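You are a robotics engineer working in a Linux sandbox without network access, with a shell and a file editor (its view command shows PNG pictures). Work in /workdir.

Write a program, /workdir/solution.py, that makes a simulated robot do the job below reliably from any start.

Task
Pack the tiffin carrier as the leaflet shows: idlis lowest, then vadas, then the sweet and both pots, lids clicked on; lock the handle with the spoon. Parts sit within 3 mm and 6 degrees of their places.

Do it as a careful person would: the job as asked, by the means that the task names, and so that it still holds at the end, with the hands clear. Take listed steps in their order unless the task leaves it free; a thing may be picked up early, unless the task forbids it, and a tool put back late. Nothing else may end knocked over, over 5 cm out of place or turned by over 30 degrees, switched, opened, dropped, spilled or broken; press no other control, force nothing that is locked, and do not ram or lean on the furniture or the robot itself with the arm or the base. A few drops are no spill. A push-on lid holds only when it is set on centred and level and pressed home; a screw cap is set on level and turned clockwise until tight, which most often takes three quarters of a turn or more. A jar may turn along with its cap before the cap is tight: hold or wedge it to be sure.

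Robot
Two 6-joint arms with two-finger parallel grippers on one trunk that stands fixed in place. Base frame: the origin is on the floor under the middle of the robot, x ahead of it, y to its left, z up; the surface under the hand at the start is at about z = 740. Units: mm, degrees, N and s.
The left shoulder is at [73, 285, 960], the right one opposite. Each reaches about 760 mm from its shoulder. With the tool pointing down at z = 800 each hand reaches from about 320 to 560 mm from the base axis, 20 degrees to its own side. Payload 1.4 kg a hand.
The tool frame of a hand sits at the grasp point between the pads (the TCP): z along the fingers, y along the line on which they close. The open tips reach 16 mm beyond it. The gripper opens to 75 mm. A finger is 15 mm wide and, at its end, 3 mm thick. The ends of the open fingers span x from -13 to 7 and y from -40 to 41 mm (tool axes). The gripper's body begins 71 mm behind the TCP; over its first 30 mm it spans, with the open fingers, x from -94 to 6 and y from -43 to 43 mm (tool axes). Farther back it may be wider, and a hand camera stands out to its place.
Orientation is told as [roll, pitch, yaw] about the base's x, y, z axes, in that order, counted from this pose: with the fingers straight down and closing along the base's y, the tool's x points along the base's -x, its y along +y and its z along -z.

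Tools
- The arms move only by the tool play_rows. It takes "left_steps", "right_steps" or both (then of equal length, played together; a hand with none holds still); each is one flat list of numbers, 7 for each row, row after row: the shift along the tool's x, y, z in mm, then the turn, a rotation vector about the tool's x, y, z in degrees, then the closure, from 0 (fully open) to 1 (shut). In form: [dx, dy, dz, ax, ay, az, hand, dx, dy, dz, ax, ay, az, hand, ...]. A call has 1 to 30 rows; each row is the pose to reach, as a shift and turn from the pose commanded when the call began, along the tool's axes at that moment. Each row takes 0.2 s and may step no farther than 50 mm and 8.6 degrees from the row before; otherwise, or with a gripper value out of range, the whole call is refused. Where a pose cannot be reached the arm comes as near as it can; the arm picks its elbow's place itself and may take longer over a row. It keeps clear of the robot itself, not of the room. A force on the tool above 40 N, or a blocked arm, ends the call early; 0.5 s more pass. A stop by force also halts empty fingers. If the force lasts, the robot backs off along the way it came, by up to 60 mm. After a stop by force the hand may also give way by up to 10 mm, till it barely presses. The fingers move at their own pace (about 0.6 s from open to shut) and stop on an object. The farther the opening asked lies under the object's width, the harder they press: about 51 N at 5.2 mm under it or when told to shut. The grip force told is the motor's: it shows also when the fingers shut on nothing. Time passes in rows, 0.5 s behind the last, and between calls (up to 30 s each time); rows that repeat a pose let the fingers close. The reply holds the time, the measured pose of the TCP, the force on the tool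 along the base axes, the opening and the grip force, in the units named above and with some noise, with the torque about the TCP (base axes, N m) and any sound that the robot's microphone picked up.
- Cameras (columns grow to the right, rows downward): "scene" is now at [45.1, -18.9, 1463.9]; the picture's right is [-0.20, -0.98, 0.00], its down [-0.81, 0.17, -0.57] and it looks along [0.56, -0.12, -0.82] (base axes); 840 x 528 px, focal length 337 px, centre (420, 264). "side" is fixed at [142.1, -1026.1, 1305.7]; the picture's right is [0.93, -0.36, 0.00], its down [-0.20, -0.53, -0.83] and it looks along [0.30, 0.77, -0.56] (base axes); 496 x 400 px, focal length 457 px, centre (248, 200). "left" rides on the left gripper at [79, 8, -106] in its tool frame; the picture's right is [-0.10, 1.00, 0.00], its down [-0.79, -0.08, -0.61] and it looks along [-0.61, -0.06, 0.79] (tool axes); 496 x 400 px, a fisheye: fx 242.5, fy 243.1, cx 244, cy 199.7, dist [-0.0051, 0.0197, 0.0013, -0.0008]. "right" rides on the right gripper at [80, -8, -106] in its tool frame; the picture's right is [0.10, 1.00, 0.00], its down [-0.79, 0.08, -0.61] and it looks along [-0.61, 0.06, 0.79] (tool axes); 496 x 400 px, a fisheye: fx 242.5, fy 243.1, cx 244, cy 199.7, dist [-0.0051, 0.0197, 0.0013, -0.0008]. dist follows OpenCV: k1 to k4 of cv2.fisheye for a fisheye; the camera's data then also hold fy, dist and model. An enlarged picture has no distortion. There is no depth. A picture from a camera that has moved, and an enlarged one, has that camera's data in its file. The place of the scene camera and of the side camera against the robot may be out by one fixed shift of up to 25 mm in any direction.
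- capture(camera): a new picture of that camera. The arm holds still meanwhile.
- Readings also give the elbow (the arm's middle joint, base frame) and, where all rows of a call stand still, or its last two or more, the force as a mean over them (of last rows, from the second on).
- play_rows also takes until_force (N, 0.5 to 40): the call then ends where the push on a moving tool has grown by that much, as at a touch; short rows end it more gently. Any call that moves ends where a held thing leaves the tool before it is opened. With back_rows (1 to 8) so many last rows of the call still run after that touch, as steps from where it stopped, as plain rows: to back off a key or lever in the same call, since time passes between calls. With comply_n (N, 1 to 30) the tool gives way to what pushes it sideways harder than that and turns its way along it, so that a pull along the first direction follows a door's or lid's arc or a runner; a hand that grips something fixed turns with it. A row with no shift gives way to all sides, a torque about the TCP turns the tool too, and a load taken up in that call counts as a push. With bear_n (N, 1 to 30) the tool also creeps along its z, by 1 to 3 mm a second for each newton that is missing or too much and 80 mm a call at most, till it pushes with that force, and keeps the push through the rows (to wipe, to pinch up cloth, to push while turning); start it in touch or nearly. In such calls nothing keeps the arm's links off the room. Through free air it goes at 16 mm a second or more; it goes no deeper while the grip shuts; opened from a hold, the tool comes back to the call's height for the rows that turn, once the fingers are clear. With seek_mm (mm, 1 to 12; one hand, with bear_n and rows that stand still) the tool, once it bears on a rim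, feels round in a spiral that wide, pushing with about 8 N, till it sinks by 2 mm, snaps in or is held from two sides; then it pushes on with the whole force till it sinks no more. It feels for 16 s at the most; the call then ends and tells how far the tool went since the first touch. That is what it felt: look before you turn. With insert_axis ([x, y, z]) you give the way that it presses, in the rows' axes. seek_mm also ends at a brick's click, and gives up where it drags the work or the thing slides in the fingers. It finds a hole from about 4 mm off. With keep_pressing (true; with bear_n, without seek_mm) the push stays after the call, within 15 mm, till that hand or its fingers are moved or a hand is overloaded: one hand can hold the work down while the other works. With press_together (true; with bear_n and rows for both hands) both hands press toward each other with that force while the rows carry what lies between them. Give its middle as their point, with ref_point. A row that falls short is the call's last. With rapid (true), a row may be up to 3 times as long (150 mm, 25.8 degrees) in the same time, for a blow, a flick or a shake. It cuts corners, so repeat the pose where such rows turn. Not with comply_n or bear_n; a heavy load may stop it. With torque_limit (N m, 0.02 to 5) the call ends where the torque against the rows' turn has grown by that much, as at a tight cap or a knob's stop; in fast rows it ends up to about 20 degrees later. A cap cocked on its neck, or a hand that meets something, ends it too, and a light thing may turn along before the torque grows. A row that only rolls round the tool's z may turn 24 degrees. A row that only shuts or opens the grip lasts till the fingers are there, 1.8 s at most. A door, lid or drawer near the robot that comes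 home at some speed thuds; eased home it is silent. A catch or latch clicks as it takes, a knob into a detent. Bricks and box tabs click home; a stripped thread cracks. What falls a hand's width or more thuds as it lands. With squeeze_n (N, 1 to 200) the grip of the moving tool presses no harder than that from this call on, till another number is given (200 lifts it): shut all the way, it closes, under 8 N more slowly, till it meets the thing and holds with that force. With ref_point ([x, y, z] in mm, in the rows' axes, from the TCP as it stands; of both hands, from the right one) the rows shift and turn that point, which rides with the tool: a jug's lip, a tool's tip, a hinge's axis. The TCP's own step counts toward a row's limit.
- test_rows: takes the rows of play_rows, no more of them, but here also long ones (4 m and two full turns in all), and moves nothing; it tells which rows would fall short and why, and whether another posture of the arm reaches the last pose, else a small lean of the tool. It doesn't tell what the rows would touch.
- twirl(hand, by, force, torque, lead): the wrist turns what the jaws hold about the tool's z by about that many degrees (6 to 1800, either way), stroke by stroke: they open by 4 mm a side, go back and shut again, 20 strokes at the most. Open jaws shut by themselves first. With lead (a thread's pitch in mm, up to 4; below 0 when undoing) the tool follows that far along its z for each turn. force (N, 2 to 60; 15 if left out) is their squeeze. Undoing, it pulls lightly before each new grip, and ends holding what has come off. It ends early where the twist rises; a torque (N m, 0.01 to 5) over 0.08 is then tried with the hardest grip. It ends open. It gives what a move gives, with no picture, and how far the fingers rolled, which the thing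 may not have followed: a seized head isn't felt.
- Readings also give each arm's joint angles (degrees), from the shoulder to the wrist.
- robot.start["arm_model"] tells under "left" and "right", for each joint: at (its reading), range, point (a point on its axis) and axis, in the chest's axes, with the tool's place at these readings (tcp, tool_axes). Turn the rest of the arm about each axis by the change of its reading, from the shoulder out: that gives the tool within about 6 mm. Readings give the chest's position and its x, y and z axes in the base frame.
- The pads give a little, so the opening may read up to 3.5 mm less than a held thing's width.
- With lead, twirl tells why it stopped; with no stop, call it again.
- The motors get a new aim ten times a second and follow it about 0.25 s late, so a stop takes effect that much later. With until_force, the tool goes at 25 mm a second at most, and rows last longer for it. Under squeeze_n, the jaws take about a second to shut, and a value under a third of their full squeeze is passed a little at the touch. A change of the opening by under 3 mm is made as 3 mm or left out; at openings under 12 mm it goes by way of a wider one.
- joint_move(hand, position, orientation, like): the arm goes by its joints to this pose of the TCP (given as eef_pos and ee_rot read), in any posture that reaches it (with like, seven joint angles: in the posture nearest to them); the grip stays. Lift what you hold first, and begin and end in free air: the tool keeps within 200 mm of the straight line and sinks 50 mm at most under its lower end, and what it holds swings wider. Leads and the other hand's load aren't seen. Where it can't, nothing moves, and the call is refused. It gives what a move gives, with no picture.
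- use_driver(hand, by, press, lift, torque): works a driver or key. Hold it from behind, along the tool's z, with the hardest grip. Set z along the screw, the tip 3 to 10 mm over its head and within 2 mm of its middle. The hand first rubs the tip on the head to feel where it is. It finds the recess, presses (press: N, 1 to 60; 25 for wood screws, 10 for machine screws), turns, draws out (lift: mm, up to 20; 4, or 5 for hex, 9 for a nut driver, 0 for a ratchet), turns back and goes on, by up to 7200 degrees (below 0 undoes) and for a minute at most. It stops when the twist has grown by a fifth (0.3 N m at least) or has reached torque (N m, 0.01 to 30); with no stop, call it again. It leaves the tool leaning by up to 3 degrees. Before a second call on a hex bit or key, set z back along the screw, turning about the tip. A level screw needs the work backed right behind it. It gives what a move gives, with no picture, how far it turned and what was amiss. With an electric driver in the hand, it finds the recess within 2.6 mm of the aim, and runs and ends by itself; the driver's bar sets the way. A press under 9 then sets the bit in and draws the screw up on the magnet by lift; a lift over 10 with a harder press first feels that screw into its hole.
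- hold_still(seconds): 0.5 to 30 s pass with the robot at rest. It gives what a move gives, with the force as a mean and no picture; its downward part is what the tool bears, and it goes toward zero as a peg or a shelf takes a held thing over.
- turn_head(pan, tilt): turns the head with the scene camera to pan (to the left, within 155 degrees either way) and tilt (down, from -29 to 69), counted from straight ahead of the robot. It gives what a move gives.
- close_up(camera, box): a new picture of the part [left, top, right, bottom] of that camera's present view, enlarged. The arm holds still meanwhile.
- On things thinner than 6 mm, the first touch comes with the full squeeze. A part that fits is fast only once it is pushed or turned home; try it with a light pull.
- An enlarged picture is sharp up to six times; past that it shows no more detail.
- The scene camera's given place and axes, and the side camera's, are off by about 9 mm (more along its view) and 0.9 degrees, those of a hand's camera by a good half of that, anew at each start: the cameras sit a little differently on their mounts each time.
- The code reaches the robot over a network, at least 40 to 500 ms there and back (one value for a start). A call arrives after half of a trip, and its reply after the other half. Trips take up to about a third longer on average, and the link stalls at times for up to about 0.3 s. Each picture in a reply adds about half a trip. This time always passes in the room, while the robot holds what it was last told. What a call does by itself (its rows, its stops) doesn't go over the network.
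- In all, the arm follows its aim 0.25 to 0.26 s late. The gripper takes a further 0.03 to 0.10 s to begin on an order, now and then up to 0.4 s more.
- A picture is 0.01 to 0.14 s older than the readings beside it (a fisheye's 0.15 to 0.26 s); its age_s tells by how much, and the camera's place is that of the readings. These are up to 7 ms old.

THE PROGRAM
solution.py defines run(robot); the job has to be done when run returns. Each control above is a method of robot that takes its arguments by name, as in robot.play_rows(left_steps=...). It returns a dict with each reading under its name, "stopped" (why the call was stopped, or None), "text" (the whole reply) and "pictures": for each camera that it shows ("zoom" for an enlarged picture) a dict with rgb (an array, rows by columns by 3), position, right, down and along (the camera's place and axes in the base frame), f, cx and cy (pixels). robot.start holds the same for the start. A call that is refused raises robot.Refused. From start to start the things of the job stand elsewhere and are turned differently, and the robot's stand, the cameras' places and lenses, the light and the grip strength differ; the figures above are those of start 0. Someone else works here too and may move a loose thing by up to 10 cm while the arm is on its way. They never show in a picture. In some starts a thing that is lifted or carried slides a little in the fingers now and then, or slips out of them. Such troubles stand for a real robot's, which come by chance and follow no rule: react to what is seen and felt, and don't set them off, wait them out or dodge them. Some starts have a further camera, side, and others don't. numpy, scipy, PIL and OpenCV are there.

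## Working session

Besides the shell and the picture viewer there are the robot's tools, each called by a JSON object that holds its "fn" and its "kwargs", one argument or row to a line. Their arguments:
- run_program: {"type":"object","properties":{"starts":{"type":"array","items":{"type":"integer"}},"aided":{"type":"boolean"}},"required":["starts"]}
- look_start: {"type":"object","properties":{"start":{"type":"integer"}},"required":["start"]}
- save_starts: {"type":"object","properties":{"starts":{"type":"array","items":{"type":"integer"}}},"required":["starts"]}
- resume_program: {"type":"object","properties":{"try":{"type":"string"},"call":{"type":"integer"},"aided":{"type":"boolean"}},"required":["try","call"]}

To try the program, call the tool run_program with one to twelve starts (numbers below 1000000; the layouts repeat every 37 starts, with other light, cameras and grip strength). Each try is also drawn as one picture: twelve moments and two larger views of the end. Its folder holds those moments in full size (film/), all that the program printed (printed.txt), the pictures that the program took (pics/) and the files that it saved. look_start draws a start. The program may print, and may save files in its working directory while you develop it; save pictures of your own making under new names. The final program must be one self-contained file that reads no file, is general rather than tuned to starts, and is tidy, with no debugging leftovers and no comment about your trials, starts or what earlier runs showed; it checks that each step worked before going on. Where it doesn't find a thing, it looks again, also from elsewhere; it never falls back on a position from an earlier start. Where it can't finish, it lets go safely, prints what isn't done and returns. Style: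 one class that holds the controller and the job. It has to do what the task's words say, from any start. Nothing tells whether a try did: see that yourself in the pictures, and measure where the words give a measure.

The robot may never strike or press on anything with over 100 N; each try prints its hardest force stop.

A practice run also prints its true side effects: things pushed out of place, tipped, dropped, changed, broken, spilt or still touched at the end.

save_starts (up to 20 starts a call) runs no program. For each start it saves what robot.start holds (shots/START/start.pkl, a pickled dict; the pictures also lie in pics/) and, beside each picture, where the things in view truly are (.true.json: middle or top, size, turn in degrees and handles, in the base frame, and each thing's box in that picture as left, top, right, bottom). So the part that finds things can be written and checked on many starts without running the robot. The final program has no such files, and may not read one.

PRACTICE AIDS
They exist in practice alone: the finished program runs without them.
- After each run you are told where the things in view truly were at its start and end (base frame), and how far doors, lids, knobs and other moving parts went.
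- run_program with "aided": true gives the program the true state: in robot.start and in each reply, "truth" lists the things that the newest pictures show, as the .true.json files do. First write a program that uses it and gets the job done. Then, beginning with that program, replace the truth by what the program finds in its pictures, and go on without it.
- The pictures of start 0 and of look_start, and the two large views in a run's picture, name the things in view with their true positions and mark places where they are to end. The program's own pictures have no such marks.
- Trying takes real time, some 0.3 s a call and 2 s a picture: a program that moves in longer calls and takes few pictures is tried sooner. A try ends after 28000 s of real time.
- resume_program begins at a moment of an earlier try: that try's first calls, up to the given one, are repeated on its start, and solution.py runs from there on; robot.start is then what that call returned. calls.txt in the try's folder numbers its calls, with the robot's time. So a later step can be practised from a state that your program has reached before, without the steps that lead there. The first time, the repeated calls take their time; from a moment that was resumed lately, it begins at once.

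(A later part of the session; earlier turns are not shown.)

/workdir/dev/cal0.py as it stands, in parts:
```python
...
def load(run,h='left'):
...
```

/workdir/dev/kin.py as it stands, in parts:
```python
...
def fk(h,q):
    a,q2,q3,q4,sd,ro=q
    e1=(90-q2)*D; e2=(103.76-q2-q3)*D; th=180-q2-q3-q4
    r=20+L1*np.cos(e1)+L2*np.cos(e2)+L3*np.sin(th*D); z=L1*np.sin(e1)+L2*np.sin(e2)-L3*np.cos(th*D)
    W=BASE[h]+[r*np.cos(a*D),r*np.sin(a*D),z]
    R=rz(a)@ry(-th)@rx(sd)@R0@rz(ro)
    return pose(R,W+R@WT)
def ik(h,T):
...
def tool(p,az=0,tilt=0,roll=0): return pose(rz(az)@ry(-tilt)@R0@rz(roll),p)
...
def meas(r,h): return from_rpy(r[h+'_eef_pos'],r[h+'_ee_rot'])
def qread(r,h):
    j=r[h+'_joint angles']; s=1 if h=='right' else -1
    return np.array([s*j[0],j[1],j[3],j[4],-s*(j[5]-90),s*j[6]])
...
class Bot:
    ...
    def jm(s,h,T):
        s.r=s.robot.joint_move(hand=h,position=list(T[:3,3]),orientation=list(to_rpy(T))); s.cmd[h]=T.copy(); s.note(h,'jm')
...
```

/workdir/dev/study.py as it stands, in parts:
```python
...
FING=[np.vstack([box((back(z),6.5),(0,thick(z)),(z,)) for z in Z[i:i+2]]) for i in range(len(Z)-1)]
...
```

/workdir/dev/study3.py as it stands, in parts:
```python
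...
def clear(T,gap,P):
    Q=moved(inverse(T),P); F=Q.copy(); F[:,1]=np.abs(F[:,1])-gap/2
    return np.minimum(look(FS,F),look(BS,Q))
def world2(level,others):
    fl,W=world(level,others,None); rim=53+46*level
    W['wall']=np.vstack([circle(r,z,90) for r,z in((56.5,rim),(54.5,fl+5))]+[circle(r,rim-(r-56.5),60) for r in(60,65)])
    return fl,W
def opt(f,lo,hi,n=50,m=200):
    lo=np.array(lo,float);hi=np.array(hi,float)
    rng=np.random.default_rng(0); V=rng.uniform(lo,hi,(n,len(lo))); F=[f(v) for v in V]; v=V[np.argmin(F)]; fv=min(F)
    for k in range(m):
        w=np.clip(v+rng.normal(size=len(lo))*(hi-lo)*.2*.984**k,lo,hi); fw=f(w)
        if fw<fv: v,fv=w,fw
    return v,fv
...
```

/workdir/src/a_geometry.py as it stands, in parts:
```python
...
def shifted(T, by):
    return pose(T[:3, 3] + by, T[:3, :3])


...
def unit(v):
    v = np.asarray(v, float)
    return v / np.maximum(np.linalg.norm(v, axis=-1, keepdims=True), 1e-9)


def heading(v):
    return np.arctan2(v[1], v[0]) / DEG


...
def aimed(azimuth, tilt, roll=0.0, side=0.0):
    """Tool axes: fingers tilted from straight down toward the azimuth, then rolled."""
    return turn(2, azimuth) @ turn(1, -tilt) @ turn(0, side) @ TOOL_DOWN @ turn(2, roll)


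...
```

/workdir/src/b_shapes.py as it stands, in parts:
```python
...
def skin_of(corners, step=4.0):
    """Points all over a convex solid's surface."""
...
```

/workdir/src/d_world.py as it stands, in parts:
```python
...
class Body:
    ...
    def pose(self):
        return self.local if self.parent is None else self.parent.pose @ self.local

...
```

```bash
cd /workdir; python3 - <<'EOF'
import sys; sys.path.insert(0,'/workdir/dev')
from kin import *
O=pickle.load(open('runs/011_start0/out.pkl','rb')); q0=O[0][1]; print(q0)
f=lambda v:' '.join(f'{x:5.2f}' for x in v)
for a,o in zip(O[3:46],O[4:47]): print(f'{o[1][0]-q0[0]:4.1f} | lag',f((o[1]-o[2])*[1,1,-1,1,1,1]),'| moved',f((o[2]-a[2])*[1,1,-1,1,1,1]),f'{o[3]-a[3]:.1f}',o[4])
EOF
```

```text
[18.99 18.21 81.24 50.56  0.51  9.12]
 0.1 | lag -0.17  0.31  0.02  0.37  0.45  0.10 | moved  0.13  0.01  0.01  0.00 -0.01  0.02 0.9 [1.0, 0.4, -0.3]
 0.2 | lag -0.09  0.19  0.17  0.06  0.40  0.04 | moved  0.02  0.21 -0.05  0.41  0.15  0.17 1.0 [-1.0, -1.0, -0.1]
 0.3 | lag -0.02  0.22  0.18  0.16  0.41  0.11 | moved  0.03  0.08  0.09  0.00  0.08  0.03 0.9 [-0.3, -0.2, -0.4]
 0.4 | lag -0.06  0.41  0.43  0.32  0.59  0.08 | moved  0.14 -0.09 -0.15 -0.05 -0.07  0.13 0.9 [0.4, -0.2, 0.9]
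 0.5 | lag -0.04  0.17  0.09  0.00  0.26  0.08 | moved  0.07  0.34  0.43  0.42  0.42  0.10 1.0 [-0.2, 0.0, 0.0]
 0.6 | lag -0.02  0.27  0.20  0.10  0.40  0.11 | moved  0.08 -0.01 -0.01 -0.00 -0.04  0.07 0.9 [0.8, -0.9, 0.9]
 0.7 | lag  0.14  0.35  0.24  0.15  0.06  0.08 | moved -0.06  0.02  0.06  0.05  0.44  0.14 1.0 [0.2, -0.2, 0.4]
 0.8 | lag  0.15  0.31  0.44  0.32  0.02  0.17 | moved  0.09  0.14 -0.10 -0.06  0.14  0.01 0.9 [-2.9, -1.6, -0.9]
 0.9 | lag -0.05  0.31  0.44  0.30  0.31  0.08 | moved  0.30  0.10  0.10  0.11 -0.18  0.19 1.0 [-0.8, -0.4, -0.8]
 1.0 | lag  0.08  0.09  0.12  0.13  0.30  0.11 | moved -0.04  0.32  0.41  0.27  0.10  0.08 0.9 [-1.9, -0.9, -0.6]
 1.1 | lag  0.05  0.12  0.04  0.12  0.42  0.18 | moved  0.13  0.07  0.19  0.11 -0.01  0.03 1.0 [-0.6, -0.4, 0.5]
 1.2 | lag  0.24  0.36  0.33  0.36  0.13  0.09 | moved -0.09 -0.14 -0.19 -0.14  0.39  0.19 0.9 [1.4, 0.8, 0.9]
 1.3 | lag  0.06  0.16  0.28  0.30  0.36  0.00 | moved  0.28  0.29  0.15  0.16 -0.13  0.19 1.0 [0.8, 0.6, -0.7]
 1.4 | lag  0.03  0.14  0.19  0.25  0.36  0.07 | moved  0.13  0.12  0.19  0.14  0.10  0.04 0.9 [0.6, 0.3, 0.2]
 1.5 | lag  0.02  0.13  0.15  0.13  0.48  0.05 | moved  0.11  0.11  0.14  0.22 -0.02  0.11 0.9 [-0.8, -1.0, -1.0]
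 1.6 | lag  0.18  0.28  0.31  0.25 -0.06  0.19 | moved -0.06 -0.05 -0.06 -0.02  0.64 -0.04 1.0 [-0.6, -1.4, -0.2]
 1.5 | lag  0.07  0.20  0.21  0.24 -0.14  0.09 | moved  0.01 -0.02 -0.01 -0.09 -0.02 -0.00 1.0 [0.7, -0.1, 0.3]
 1.4 | lag  0.16  0.05  0.07  0.14 -0.28  0.07 | moved -0.19  0.05  0.04 -0.00  0.04 -0.08 0.9 [-0.5, -1.2, 0.0]
 1.3 | lag -0.12 -0.15 -0.11 -0.09 -0.11 -0.02 | moved  0.18  0.10  0.08  0.13 -0.27 -0.01 0.9 [-2.0, -1.7, -0.4]
 1.2 | lag  0.02 -0.23 -0.31 -0.33 -0.13 -0.09 | moved -0.24 -0.02  0.10  0.14 -0.08 -0.04 1.0 [-1.0, 0.0, -0.3]
 1.1 | lag -0.08 -0.22  0.02  0.17 -0.18 -0.16 | moved -0.00 -0.12 -0.42 -0.60 -0.05 -0.03 0.9 [0.9, 0.4, 0.4]
 1.0 | lag -0.08 -0.26  0.01  0.08 -0.28 -0.08 | moved -0.11 -0.06 -0.09 -0.01  0.00 -0.18 1.0 [0.0, 1.1, -0.6]
 0.9 | lag -0.23 -0.32 -0.09  0.02 -0.29 -0.12 | moved  0.05 -0.04 -0.00 -0.04 -0.09 -0.06 1.0 [1.7, 1.2, 0.9]
 0.8 | lag -0.02 -0.50 -0.26 -0.07 -0.48 -0.04 | moved -0.30  0.08  0.07 -0.01  0.10 -0.18 1.0 [0.7, 0.2, 0.3]
 0.7 | lag  0.01 -0.47 -0.31 -0.11 -0.27 -0.10 | moved -0.13 -0.13 -0.04 -0.06 -0.32 -0.05 0.9 [1.7, 1.2, 0.7]
 0.6 | lag -0.02 -0.59 -0.31 -0.21 -0.32 -0.15 | moved -0.07  0.01 -0.10  0.00 -0.05 -0.05 1.0 [2.7, 0.2, 0.6]
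 0.5 | lag -0.13 -0.18  0.18  0.22 -0.18 -0.12 | moved  0.01 -0.51 -0.59 -0.53 -0.24 -0.13 0.9 [2.0, 0.4, 0.4]
 0.4 | lag -0.11 -0.27  0.15  0.17 -0.25 -0.11 | moved -0.12 -0.01 -0.07 -0.04 -0.04 -0.11 0.9 [-0.1, 0.4, 0.9]
 0.3 | lag -0.17 -0.44 -0.04 -0.04 -0.38 -0.19 | moved -0.04  0.08  0.09  0.11  0.03 -0.02 1.0 [1.7, 0.5, 0.8]
 0.2 | lag -0.11 -0.41 -0.06 -0.11  0.07 -0.13 | moved -0.16 -0.14 -0.08 -0.04 -0.55 -0.16 0.9 [0.6, 0.8, -1.1]
 0.1 | lag -0.14 -0.51 -0.21 -0.28  0.03 -0.16 | moved -0.08  0.00  0.05  0.07 -0.06 -0.07 0.9 [0.7, -0.3, 0.1]
 0.0 | lag -0.19 -0.61 -0.36 -0.43 -0.10 -0.22 | moved -0.05  0.00  0.05  0.05  0.02 -0.04 1.0 [-0.1, 0.6, -0.4]
-0.1 | lag -0.27 -0.42 -0.17 -0.06  0.07 -0.26 | moved -0.02 -0.28 -0.29 -0.46 -0.27 -0.06 1.0 [1.1, 0.7, 0.8]
-0.2 | lag -0.18 -0.45 -0.24 -0.23 -0.07 -0.10 | moved -0.20 -0.08 -0.03  0.07  0.05 -0.26 0.9 [0.6, -0.3, -0.4]
-0.3 | lag -0.20 -0.55 -0.25 -0.24 -0.21 -0.14 | moved -0.08 -0.00 -0.09 -0.09  0.04 -0.07 0.9 [-0.4, -0.1, 0.1]
-0.4 | lag -0.31 -0.58 -0.45 -0.33 -0.13 -0.14 | moved  0.01 -0.06  0.10 -0.01 -0.18 -0.10 1.0 [-1.0, -1.0, -0.4]
-0.5 | lag -0.11 -0.68 -0.60 -0.50 -0.23 -0.07 | moved -0.30 -0.00  0.05  0.07 -0.00 -0.17 0.9 [-0.3, -0.2, 0.0]
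-0.6 | lag  0.05 -0.64 -0.53 -0.47 -0.45  0.07 | moved -0.26 -0.14 -0.17 -0.13  0.12 -0.23 0.9 [2.0, 0.8, 1.1]
-0.7 | lag  0.04 -0.66 -0.50 -0.44 -0.48  0.05 | moved -0.09 -0.08 -0.13 -0.13 -0.07 -0.09 1.0 [0.4, 0.0, 0.3]
-0.8 | lag -0.08 -0.36 -0.15 -0.05 -0.15 -0.10 | moved  0.02 -0.40 -0.45 -0.49 -0.43  0.06 0.9 [-0.7, 0.0, -0.5]
-0.7 | lag -0.18 -0.26 -0.03  0.08 -0.04 -0.01 | moved  0.21  0.00 -0.02 -0.02 -0.00  0.01 1.0 [0.3, -0.5, -1.1]
-0.6 | lag -0.13 -0.04 -0.02 -0.04  0.03  0.13 | moved  0.05 -0.12  0.09  0.21  0.03 -0.04 0.9 [1.1, -0.4, 0.7]
-0.5 | lag -0.06 -0.04 -0.03 -0.03  0.03  0.20 | moved  0.03  0.09  0.10  0.09  0.10  0.03 1.0 [-0.3, 0.1, 1.3]
```

```bash
cd /workdir; cat > solution.py <<'EOF'
import sys; sys.path.insert(0,'/workdir/dev')
from kin import *
def run(robot):
    b=Bot(robot); h='right'; out=[]
    b.jm('left',fk('left',[70,-10,105,70,0,0]))
    q0=ik(h,tool([470,-150,1000],20,30,10)); b.jm(h,fk(h,q0))
    def go(q,tag,hold=0,**k):
        b.go(h,fk(h,q),hold=hold,**k); r=ik(h,meas(b.r,h)); out.append((tag,q.copy(),r,qread(b.r,h),meas(b.r,h))); return r
    q=q0.copy()
    for k in range(3): go(q,'hold')
    for j in (0,2,4):
        for k in range(12): q[j]+=.08; go(q,f'j{j}')
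    T=fk(h,q)
    for st in (.3,1.):
        for k in range(14): T[2,3]-=st; go(ik(h,T),f'z{st}')
    pickle.dump(out,open('out.pkl','wb'))
EOF
```

```text
(no output)
```

{"fn": "run_program", "kwargs": {
  "starts": [0],
  "aided": true
}}

```text
start 0: the program ran to its end; ended at 67 s after 69 calls; force stops 0; side effects: none; picture: runs/012_start0/film.png
truly, at the start (base frame, mm): tiffin frame middle [496.0, -198.0, 833.0], turned 89.0 degrees; tiffin tin middle [595.0, -13.0, 766.0], turned -27.0 degrees; tiffin tin middle [592.0, -367.0, 766.0], turned 97.0 degrees; tiffin tin middle [566.0, 191.0, 766.0], turned -54.0 degrees; idli middle [366.0, 153.0, 755.0], turned -85.0 degrees; vada middle [288.0, 146.0, 754.0], turned -85.0 degrees; idli middle [372.0, 75.0, 755.0], turned -85.0 degrees; vada middle [294.0, 69.0, 754.0], turned -85.0 degrees; idli middle [378.0, -3.0, 755.0], turned -85.0 degrees; vada middle [301.0, -9.0, 754.0], turned -85.0 degrees; chutney pot middle [264.0, -421.0, 755.0], turned -159.0 degrees; chutney pot middle [476.0, -341.0, 755.0], turned 57.0 degrees; laddoo sweet middle [379.0, -215.0, 758.0], turned -168.0 degrees; tiffin lid middle [652.0, -545.0, 752.0], turned 178.0 degrees; carrying handle middle [407.0, -504.0, 765.0], turned 135.0 degrees; tiffin spoon middle [298.0, -566.0, 754.0], turned -90.0 degrees
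truly, at the end (base frame, mm): tiffin frame middle [496.0, -198.0, 833.0], turned 89.0 degrees; tiffin tin middle [595.0, -13.0, 766.0], turned -27.0 degrees; tiffin tin middle [592.0, -367.0, 766.0], turned 97.0 degrees; tiffin tin middle [566.0, 191.0, 766.0], turned -54.0 degrees; idli middle [366.0, 153.0, 755.0], turned -85.0 degrees; vada middle [288.0, 146.0, 754.0], turned -85.0 degrees; idli middle [372.0, 75.0, 755.0], turned -85.0 degrees; vada middle [294.0, 69.0, 754.0], turned -85.0 degrees; idli middle [378.0, -3.0, 755.0], turned -85.0 degrees; vada middle [301.0, -9.0, 754.0], turned -85.0 degrees; chutney pot middle [264.0, -421.0, 755.0], turned -159.0 degrees; chutney pot middle [476.0, -341.0, 755.0], turned 57.0 degrees; laddoo sweet middle [379.0, -215.0, 758.0], turned -168.0 degrees; tiffin lid middle [652.0, -545.0, 752.0], turned 178.0 degrees; carrying handle middle [407.0, -504.0, 765.0], turned 135.0 degrees; tiffin spoon middle [298.0, -566.0, 754.0], turned -90.0 degrees
```

```bash
cd /workdir; python3 - <<'EOF'
import sys; sys.path.insert(0,'/workdir/dev')
from kin import *
O=pickle.load(open('runs/012_start0/out.pkl','rb')); q0=O[0][1]; print(q0)
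f=lambda v:' '.join(f'{x:5.2f}' for x in v); g=lambda v:' '.join(f'{x:4.1f}' for x in v)
for o in O: print(o[0],'| ik',f(o[2]-O[0][2]),'| read',g(o[3]-O[0][3]),'| dp',g(o[4][:3,3]-fk('right',o[1])[:3,3]))
EOF
```

```text
[18.99 18.21 81.24 50.56  0.51  9.12]
hold | ik  0.00  0.00  0.00  0.00  0.00  0.00 | read  0.0  0.0  0.0  0.0  0.0  0.0 | dp  1.8  1.3  2.0
hold | ik  0.00  0.00  0.00  0.00  0.00  0.00 | read  0.0  0.0  0.0  0.0  0.0  0.0 | dp  1.8  1.3  2.0
hold | ik  0.00  0.00  0.00  0.00  0.00  0.00 | read  0.0  0.0  0.0  0.0  0.0  0.0 | dp  1.8  1.3  2.0
j0 | ik  0.04 -0.00 -0.06  0.26  0.01  0.05 | read  0.1  0.0  0.0  0.2  0.0  0.1 | dp  1.1  0.8  2.0
j0 | ik  0.26  0.13 -0.13  0.30 -0.08  0.25 | read  0.2  0.1 -0.1  0.2  0.0  0.2 | dp  1.0  1.8  1.4
j0 | ik  0.28  0.07 -0.16  0.37  0.06  0.18 | read  0.3  0.0  0.0  0.2  0.1  0.2 | dp  0.8  1.6  1.9
j0 | ik  0.21  0.07 -0.06  0.27  0.04  0.21 | read  0.2  0.1  0.0  0.2  0.1  0.2 | dp  1.2  0.5  1.5
j0 | ik  0.21  0.07 -0.06  0.27  0.04  0.21 | read  0.2  0.1  0.0  0.2  0.1  0.2 | dp  1.5 -0.1  1.5
j0 | ik  0.32  0.13 -0.12  0.46  0.07  0.23 | read  0.3  0.1  0.0  0.4  0.1  0.3 | dp  0.9  0.1  1.1
j0 | ik  0.28  0.13 -0.14  0.49  0.03  0.29 | read  0.3  0.1  0.0  0.4  0.1  0.2 | dp  1.2 -0.8  1.2
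j0 | ik  0.37  0.11 -0.11  0.46  0.09  0.36 | read  0.4  0.1  0.0  0.4  0.1  0.4 | dp  1.1 -0.6  1.2
j0 | ik  0.40  0.12  0.20  0.25  0.14  0.14 | read  0.4  0.1  0.3  0.2  0.2  0.2 | dp  0.9 -1.0 -0.4
j0 | ik  0.40  0.12  0.20  0.25  0.14  0.14 | read  0.4  0.1  0.3  0.2  0.1  0.2 | dp  1.1 -1.6 -0.4
j0 | ik  0.70  0.12  0.52  0.14 -0.03  0.34 | read  0.7  0.1  0.5  0.1  0.0  0.3 | dp -0.0 -0.6 -2.1
j0 | ik  0.67  0.07  0.47  0.24  0.04  0.22 | read  0.7  0.1  0.4  0.3  0.1  0.3 | dp -0.0 -1.3 -1.6
j2 | ik  0.74  0.08  0.39  0.21 -0.01  0.27 | read  0.7  0.1  0.4  0.3  0.1  0.3 | dp  0.5 -0.7 -0.7
j2 | ik  0.73  0.18  0.26  0.35  0.01  0.27 | read  0.7  0.1  0.4  0.3  0.1  0.3 | dp  0.8 -0.6 -0.4
j2 | ik  0.62 -0.06  0.75  0.09  0.01  0.26 | read  0.6  0.0  0.7  0.2  0.1  0.2 | dp  0.5 -1.6 -0.7
j2 | ik  0.72  0.18  0.42  0.49  0.06  0.29 | read  0.7  0.1  0.6  0.4  0.1  0.3 | dp  0.3 -0.7 -0.5
j2 | ik  0.72  0.10  0.54  0.33  0.04  0.28 | read  0.7  0.1  0.6  0.4  0.1  0.3 | dp  0.7 -0.6 -0.1
j2 | ik  0.66  0.11  0.63  0.24  0.08  0.23 | read  0.7  0.1  0.7  0.3  0.1  0.2 | dp  1.1 -0.9 -0.0
j2 | ik  0.74  0.05  0.91  0.12  0.05  0.31 | read  0.8  0.1  0.9  0.2  0.1  0.3 | dp  0.6 -0.4 -0.5
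j2 | ik  0.55  0.18  0.95  0.26 -0.00  0.34 | read  0.5  0.1  1.1  0.2  0.1  0.3 | dp  0.9 -2.0 -1.5
j2 | ik  0.75  0.06  1.10  0.14  0.03  0.25 | read  0.7  0.1  1.1  0.2  0.1  0.3 | dp  0.5 -0.5 -0.8
j2 | ik  0.75  0.07  1.21  0.11  0.05  0.25 | read  0.7  0.1  1.3  0.1  0.1  0.3 | dp  0.5 -0.5 -1.1
j2 | ik  0.73  0.06  1.27  0.06  0.05  0.24 | read  0.7  0.1  1.3  0.1  0.1  0.3 | dp  0.8 -0.5 -0.8
j2 | ik  0.75  0.07  1.24  0.09  0.05  0.25 | read  0.7  0.1  1.3  0.1  0.1  0.3 | dp  1.0 -0.3 -0.2
j4 | ik  0.75  0.05  1.27  0.08  0.04  0.26 | read  0.7  0.1  1.3  0.1  0.1  0.3 | dp  1.0 -0.5 -0.2
j4 | ik  0.75  0.04  1.29  0.06  0.04  0.26 | read  0.7  0.1  1.3  0.1  0.1  0.3 | dp  1.1 -0.8 -0.4
j4 | ik  0.81  0.21  0.84  0.72  0.27  0.17 | read  0.8  0.2  1.0  0.6  0.3  0.2 | dp -0.0 -0.3  0.1
j4 | ik  0.76  0.22  0.88  0.67  0.25  0.21 | read  0.7  0.2  1.0  0.6  0.4  0.1 | dp  0.3 -0.9 -0.1
j4 | ik  0.76  0.22  0.88  0.67  0.25  0.21 | read  0.7  0.2  1.0  0.6  0.4  0.1 | dp  0.4 -1.1 -0.1
j4 | ik  0.76  0.22  0.88  0.67  0.25  0.21 | read  0.7  0.2  1.0  0.6  0.4  0.1 | dp  0.4 -1.3 -0.1
j4 | ik  0.75  0.22  0.87  0.68  0.30  0.11 | read  0.7  0.2  1.0  0.6  0.4  0.1 | dp  0.5 -1.5 -0.1
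j4 | ik  0.81  0.16  0.99  0.37  0.49  0.24 | read  0.8  0.1  1.0  0.4  0.6  0.2 | dp  0.9 -0.5  0.1
j4 | ik  0.72  0.23  0.97  0.43  0.55  0.17 | read  0.7  0.2  1.1  0.4  0.6  0.2 | dp  1.1 -1.3 -0.3
j4 | ik  0.72  0.23  0.97  0.43  0.55  0.17 | read  0.7  0.2  1.1  0.4  0.6  0.2 | dp  1.2 -1.5 -0.4
j4 | ik  0.72  0.22  0.99  0.41  0.55  0.17 | read  0.7  0.2  1.1  0.4  0.6  0.2 | dp  1.3 -1.7 -0.5
j4 | ik  0.64  0.24  0.97  0.63  1.18  0.04 | read  0.7  0.2  1.1  0.5  1.2  0.1 | dp  0.2 -1.1 -0.7
z0.3 | ik  0.82  0.14  1.05  0.56  1.13  0.10 | read  0.8  0.2  1.1  0.5  1.1  0.1 | dp -0.3 -0.0  0.0
z0.3 | ik  0.74  0.25  0.94  0.66  1.13  0.12 | read  0.7  0.2  1.1  0.5  1.2  0.1 | dp -0.0 -0.5  0.0
z0.3 | ik  0.65  0.17  1.07  0.51  1.16  0.04 | read  0.7  0.2  1.1  0.5  1.2  0.1 | dp  0.3 -1.1  0.3
z0.3 | ik  0.66  0.17  1.10  0.48  1.11  0.13 | read  0.7  0.2  1.1  0.5  1.2  0.1 | dp  0.3 -1.1  0.5
z0.3 | ik  0.66  0.17  1.10  0.48  1.11  0.13 | read  0.7  0.2  1.1  0.5  1.2  0.1 | dp  0.3 -1.1  0.8
z0.3 | ik  0.81  0.26  1.02  0.46  1.08  0.18 | read  0.8  0.2  1.1  0.4  1.2  0.1 | dp  0.3  0.1  0.9
z0.3 | ik  0.73  0.29  1.00  0.45  1.12  0.11 | read  0.7  0.3  1.1  0.4  1.2  0.1 | dp  0.6 -0.4  1.1
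z0.3 | ik  0.73  0.29  1.00  0.45  1.12  0.11 | read  0.7  0.3  1.1  0.4  1.2  0.1 | dp  0.6 -0.4  1.4
z0.3 | ik  0.75  0.25  1.10  0.29  1.09  0.12 | read  0.7  0.3  1.1  0.3  1.2  0.1 | dp  0.8 -0.2  1.6
z0.3 | ik  0.75  0.25  1.10  0.29  1.09  0.12 | read  0.7  0.3  1.1  0.3  1.2  0.1 | dp  0.8 -0.2  1.9
z0.3 | ik  0.75  0.25  1.10  0.29  1.09  0.12 | read  0.7  0.3  1.1  0.3  1.2  0.1 | dp  0.8 -0.2  2.2
z0.3 | ik  0.70  0.33  1.27  0.15  1.13  0.08 | read  0.7  0.3  1.4  0.0  1.2  0.1 | dp  0.9 -0.5  1.2
z0.3 | ik  0.70  0.33  1.24  0.17  1.13  0.08 | read  0.7  0.3  1.4  0.0  1.2  0.1 | dp  0.9 -0.5  1.6
z0.3 | ik  0.76  0.27  1.36  0.02  1.09  0.13 | read  0.8  0.3  1.4  0.0  1.2  0.1 | dp  0.9 -0.1  1.9
z1.0 | ik  0.85  0.29  1.52 -0.26  1.03  0.20 | read  0.8  0.3  1.6 -0.3  1.2  0.1 | dp  1.2  0.6  2.2
z1.0 | ik  0.69  0.32  1.70 -0.37  1.07  0.16 | read  0.7  0.3  1.8 -0.5  1.2  0.1 | dp  1.4 -0.5  2.1
z1.0 | ik  0.72  0.37  1.94 -0.78  1.19  0.08 | read  0.7  0.3  2.0 -0.8  1.2  0.1 | dp  1.9  0.2  1.9
z1.0 | ik  0.78  0.40  2.40 -1.06  1.09  0.15 | read  0.8  0.3  2.5 -1.1  1.2  0.1 | dp  1.2  0.2  0.4
z1.0 | ik  0.75  0.32  2.71 -1.29  1.11  0.13 | read  0.7  0.3  2.7 -1.3  1.2  0.1 | dp  1.0 -0.1  0.5
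z1.0 | ik  0.70  0.44  2.73 -1.32  1.15  0.10 | read  0.7  0.3  2.9 -1.4  1.2  0.1 | dp  1.2 -0.3  0.6
z1.0 | ik  0.59  0.29  3.09 -1.64  1.14  0.08 | read  0.6  0.3  3.1 -1.7  1.2  0.1 | dp  1.3 -1.2  1.0
z1.0 | ik  0.70  0.33  3.38 -1.97  1.13  0.08 | read  0.7  0.3  3.4 -2.0  1.2  0.1 | dp  1.2 -0.4  0.5
z1.0 | ik  0.78  0.38  3.37 -2.10  1.08  0.15 | read  0.8  0.4  3.4 -2.1  1.2  0.1 | dp  1.6  0.3  1.4
z1.0 | ik  0.75  0.38  3.52 -2.26  1.09  0.12 | read  0.7  0.4  3.6 -2.3  1.2  0.1 | dp  1.7  0.1  1.7
z1.0 | ik  0.83  0.34  4.17 -2.76  1.12  0.11 | read  0.8  0.4  4.2 -2.7  1.2  0.1 | dp  0.9  0.5  0.0
z1.0 | ik  0.77  0.34  4.14 -2.74  1.10  0.15 | read  0.8  0.4  4.2 -2.7  1.2  0.1 | dp  1.1  0.1  1.1
z1.0 | ik  0.73  0.37  4.46 -2.99  1.13  0.12 | read  0.7  0.3  4.5 -3.1  1.2  0.1 | dp  0.9 -0.2  0.4
z1.0 | ik  0.78  0.37  4.64 -3.27  1.09  0.15 | read  0.8  0.4  4.7 -3.3  1.2  0.1 | dp  1.2  0.2  0.7
```

```bash
cd /workdir; cat > dev/study5.py <<'EOF'
import sys; sys.path.insert(0,'/workdir/dev')
from study3 import *
TIP=np.vstack([skin_of(c,1.5) for c in FING[:1]])
def pusher(v,gap,d,piece,fl,single):
    yaw,th,ph,tip=v; R=aimed(yaw,th,0,ph)
    A=(TIP+[0,gap/2,0])@R.T; B=((TIP+[0,gap/2,0])*[1,-1,1])@R.T
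    if single: P=A if (A@d).mean()>(B@d).mean() else B
    else: P=np.vstack([A,B])
    z=tip-P[:,2].min(); h=P[:,2]+z; ok=h<21; P=P[ok]; rho=24*np.sqrt(1-((h[ok]-11)/11)**2)
    s=P@d+rho; top=s>s.max()-.4; c=P[top].mean(0); c=c+d*(s.max()-c@d)
    return pose([piece[0]-c[0],piece[1]-c[1],fl+z],R)
if __name__=='__main__':
  P1=(-26.5,-15.3); P2=np.array([26,-15.,0])
  for level in (0,):
    fl,W=world2(level,[(P1,'cake')]); hard=np.vstack([W['up'],W['wall']])
    for Y in (8,15,22):
        S=np.array([P1[0]+np.sqrt(49.5**2-(Y-P1[1])**2),Y,0]); d=unit(P2-S); a=heading(d); print('S',S,round(a))
        for name,yaw0,gaps,single in (('+x',a+180,(0,0),0),('-x',a,(0,0),0),('y',a+90,(0,0),0),('y',a-90,(0,0),0),('Y',a+90,(45,75),1),('Y',a-90,(45,75),1)):
          for dev,ph in((0,0),(20,10)):
            def poses(v): T=pusher(v[:4],v[4],d,S,fl,single); return [shifted(T,d*k) for k in (-2.5,np.linalg.norm(P2-S)/2,np.linalg.norm(P2-S))]
            f=lambda v:-min(min(clear(T,v[4],hard).min(),clear(T,v[4],W['food']).min()+2) for T in poses(v))
            v,fv=opt(f,[yaw0-dev,-5,-ph,6,gaps[0]],[yaw0+dev,45,ph,11,gaps[1]],30,100)
            if fv<-1.5: print('   ',name,v.round(1),{k:[round(float(clear(T,v[4],p).min()),1) for T in poses(v)[::2]] for k,p in W.items()},flush=True)
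EOF
time python3 dev/study5.py
```

```text
S [17.17  8.    0.  ] -69
    +x [93.3 45.  -7.   7.1  0. ] {'up': [10.7, 10.9], 'wall': [11.0, 10.8], 'food': [17.3, 12.6]}
    -x [-81.2  -4.2   9.1  11.    0. ] {'up': [10.6, 10.2], 'wall': [10.2, 11.0], 'food': [20.6, 17.5]}
    Y [ 2.3 35.2 -3.7  6.  59.4] {'up': [11.8, 5.5], 'wall': [5.6, 6.1], 'food': [24.1, 10.2]}
    Y [-159.    23.1    0.     8.7   73.5] {'up': [4.0, 3.8], 'wall': [6.6, 12.6], 'food': [25.1, 14.9]}
    Y [-173.7   23.3    9.3    9.4   60. ] {'up': [7.2, 7.5], 'wall': [5.3, 7.4], 'food': [27.2, 14.0]}
S [12.64 15.    0.  ] -66
    +x [100.9  45.   -6.8  10.8   0. ] {'up': [9.0, 8.6], 'wall': [8.6, 9.7], 'food': [20.2, 14.2]}
    -x [-81.9  -5.    8.4  11.    0. ] {'up': [5.9, 11.5], 'wall': [5.8, 10.6], 'food': [20.7, 15.5]}
    Y [ 8.8 34.8 -3.2  6.  61. ] {'up': [9.2, 2.7], 'wall': [2.8, 5.1], 'food': [26.7, 8.1]}
    Y [-156.    24.2    0.     8.6   67.4] {'up': [3.0, 3.0], 'wall': [3.6, 5.5], 'food': [28.2, 13.6]}
    Y [-163.4   22.7    9.5    9.8   57.5] {'up': [3.1, 6.0], 'wall': [1.6, 1.7], 'food': [29.6, 13.9]}
S [ 6.04 22.    0.  ] -62
    +x [113.2  45.   -8.6  11.    0. ] {'up': [4.0, 6.3], 'wall': [3.0, 8.6], 'food': [21.6, 15.1]}
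    Y [-167.9   26.6    1.2    8.6   63.7] {'up': [5.0, 2.2], 'wall': [2.5, 5.3], 'food': [30.0, 9.7]}
real	0m13.666s
user	0m12.175s
sys	0m1.137s
```

```bash
cd /workdir; ls; ls src dev; wc -l src/* dev/*.py; cat src/a_geometry.py
```

```text
dev
mont.py
pics
runs
shots
solution.py
src
start0
dev:
__pycache__
batch.py
cal0.py
core0.py
dim.json
dim2.json
exp009.py
fitfinger.py
fric.py
kin.py
kinfit.py
kinfit2.py
leaf.py
leaflet.png
outl.py
over.py
poses.pkl
replay.py
shapes0.py
show.py
solids0.py
study.py
study2.py
study3.py
study4.py
study5.py

src:
a_geometry.py
b_shapes.py
c_match.py
d_world.py
  164 src/a_geometry.py
   75 src/b_shapes.py
  143 src/c_match.py
  109 src/d_world.py
   54 dev/batch.py
   51 dev/cal0.py
   18 dev/core0.py
   42 dev/exp009.py
   38 dev/fitfinger.py
   17 dev/fric.py
   91 dev/kin.py
   24 dev/kinfit.py
   38 dev/kinfit2.py
   28 dev/leaf.py
   35 dev/outl.py
   19 dev/over.py
   55 dev/replay.py
   11 dev/shapes0.py
   13 dev/show.py
   16 dev/solids0.py
   41 dev/study.py
   18 dev/study2.py
   35 dev/study3.py
   13 dev/study4.py
   23 dev/study5.py
 1171 total
"""Packs a three-tier tiffin carrier with two arms, in the order of its leaflet."""
from functools import lru_cache
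from itertools import product
from types import SimpleNamespace

import cv2
import numpy as np
from scipy import ndimage
from scipy.spatial import ConvexHull
from scipy.spatial.transform import Rotation

cv2.setNumThreads(1)

DEG = np.pi / 180
UP = np.array([0.0, 0.0, 1.0])


# ---------------------------------------------------------------- rigid motions (mm, degrees)

def turn(axis, angle):
    """Rotation matrix about coordinate axis 0, 1 or 2."""
    i, j = (axis + 1) % 3, (axis + 2) % 3
    R = np.eye(3)
    R[i, i] = R[j, j] = np.cos(angle * DEG)
    R[j, i] = np.sin(angle * DEG)
    R[i, j] = -R[j, i]
    return R


def pose(position=(0, 0, 0), rotation=None, yaw=0.0):
    T = np.eye(4)
    T[:3, :3] = turn(2, yaw) if rotation is None else rotation
    T[:3, 3] = position
    return T


def inverse(T):
    return pose(-T[:3, :3].T @ T[:3, 3], T[:3, :3].T)


def moved(T, points):
    return np.asarray(points, float) @ T[:3, :3].T + T[:3, 3]


def shifted(T, by):
    return pose(T[:3, 3] + by, T[:3, :3])


def from_vector(v):
    return pose(v[:3], cv2.Rodrigues(np.asarray(v[3:6], float) * DEG)[0])


def to_vector(T):
    return np.r_[T[:3, 3], Rotation.from_matrix(T[:3, :3]).as_rotvec(degrees=True)]


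def twists(T):
    """Columns: what small shifts and turns along T's own axes are in the outer frame."""
    R, (x, y, z) = T[:3, :3], T[:3, 3]
    A = np.zeros((6, 6))
    A[:3, :3] = A[3:, 3:] = R
    A[:3, 3:] = np.array([[0, -z, y], [z, 0, -x], [-y, x, 0]]) @ R * DEG
    return A


def unit(v):
    v = np.asarray(v, float)
    return v / np.maximum(np.linalg.norm(v, axis=-1, keepdims=True), 1e-9)


def heading(v):
    return np.arctan2(v[1], v[0]) / DEG


def along(angle):
    return np.array([np.cos(angle * DEG), np.sin(angle * DEG), 0.0])


def wrap(angle, period=360.0):
    return (angle + period / 2) % period - period / 2


def lean(T):
    return np.arccos(np.clip(T[2, 2], -1, 1)) / DEG


# ---------------------------------------------------------------- the arms

HANDS = ("left", "right")
SHOULDER = {"left": np.array([60.0, 300.0, 960.0]), "right": np.array([60.0, -300.0, 960.0])}
SHOULDER_OUT, UPPER_ARM, FOREARM, WRIST_LINK, FOREARM_BEND = 20.0, 264.0, 252.25, 74.0, 13.76
WRIST_TO_TCP = np.array([44.0, 0.0, 166.3])
TOOL_DOWN = np.diag([-1.0, 1.0, -1.0])
# Joints: swing, shoulder, elbow, wrist pitch, wrist side tilt, roll.
JOINT_LOW = np.array([-140.0, -88.0, FOREARM_BEND + 4, -88.0, -88.0, -118.0])
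JOINT_HIGH = np.array([140.0, 118.0, 175.0, 88.0, 88.0, 118.0])
FULL_GAP = 75.0


def arm_chain(hand, q):
    """The tool's pose, a point on each joint's axis, and the axes."""
    out, side = along(q[0]), along(q[0] + 90)
    rises = np.array([90 - q[1], 90 + FOREARM_BEND - q[1] - q[2], 90 - q[1] - q[2] - q[3]]) * DEG
    points = [SHOULDER[hand], SHOULDER[hand] + SHOULDER_OUT * out]
    for length, rise in zip((UPPER_ARM, FOREARM, WRIST_LINK), rises):
        points.append(points[-1] + length * (np.cos(rise) * out + np.sin(rise) * UP))
    link = turn(2, q[0]) @ turn(1, q[1] + q[2] + q[3] - 180)
    R = link @ turn(0, q[4]) @ TOOL_DOWN @ turn(2, q[5])
    return (pose(points[-1] + R @ WRIST_TO_TCP, R), np.array(points + points[-1:]),
            np.array([UP, side, side, side, link[:, 0], R[:, 2]]))


def tool_pose(hand, q):
    return arm_chain(hand, q)[0]


def joints_for(hand, T):
    """Joint angles for a tool pose; beyond reach the elbow's angle comes out below its range."""
    wrist = T[:3, 3] - T[:3, :3] @ WRIST_TO_TCP - SHOULDER[hand]
    swing = heading(wrist)
    R = turn(2, -swing) @ T[:3, :3]
    tilt, side = np.arctan2(R[0, 2], -R[2, 2]) / DEG, np.arcsin(np.clip(R[1, 2], -1, 1)) / DEG
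    roll = heading((turn(1, -tilt) @ turn(0, side) @ TOOL_DOWN).T @ R[:, 0])
    out = np.hypot(*wrist[:2]) - SHOULDER_OUT - WRIST_LINK * np.sin(tilt * DEG)
    up = wrist[2] + WRIST_LINK * np.cos(tilt * DEG)
    cosine = (out ** 2 + up ** 2 - UPPER_ARM ** 2 - FOREARM ** 2) / (2 * UPPER_ARM * FOREARM)
    bend = np.arccos(np.clip(cosine, -1, 1))
    shoulder = 90 - (np.arctan2(up, out) + np.arctan2(
        FOREARM * np.sin(bend), UPPER_ARM + FOREARM * np.cos(bend))) / DEG
    elbow = bend / DEG + FOREARM_BEND
    return np.array([swing, shoulder, elbow, 180 - tilt - shoulder - elbow, side, roll])


def joint_margin(q):
    return min((q - JOINT_LOW).min(), (JOINT_HIGH - q).min())


def aimed(azimuth, tilt, roll=0.0, side=0.0):
    """Tool axes: fingers tilted from straight down toward the azimuth, then rolled."""
    return turn(2, azimuth) @ turn(1, -tilt) @ turn(0, side) @ TOOL_DOWN @ turn(2, roll)


# ---------------------------------------------------------------- cameras

def camera_pose(picture):
    return pose(picture["position"], np.c_[picture["right"], picture["down"], picture["along"]])


def project(lens, points):
    """Pixels of points given in the camera's axes."""
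    p = np.atleast_2d(points)
    if lens.get("model") == "fisheye":
        radius = np.maximum(np.hypot(p[:, 0], p[:, 1]), 1e-9)
        angle = np.arctan2(radius, p[:, 2])
        scale = angle * np.polyval(np.r_[lens["dist"][::-1], 1], angle ** 2) / radius
    else:
        scale = 1 / np.maximum(p[:, 2], 1e-3)
    return p[:, :2] * scale[:, None] * [lens["f"], lens.get("fy", lens["f"])] + [lens["cx"], lens["cy"]]


def sample(image, pixels):
    """Bilinear look-up at an (n, m, 2) array of pixel positions."""
    return cv2.remap(image, (pixels - 0.5).astype(np.float32), None, cv2.INTER_LINEAR,
                     borderMode=cv2.BORDER_REPLICATE)
```

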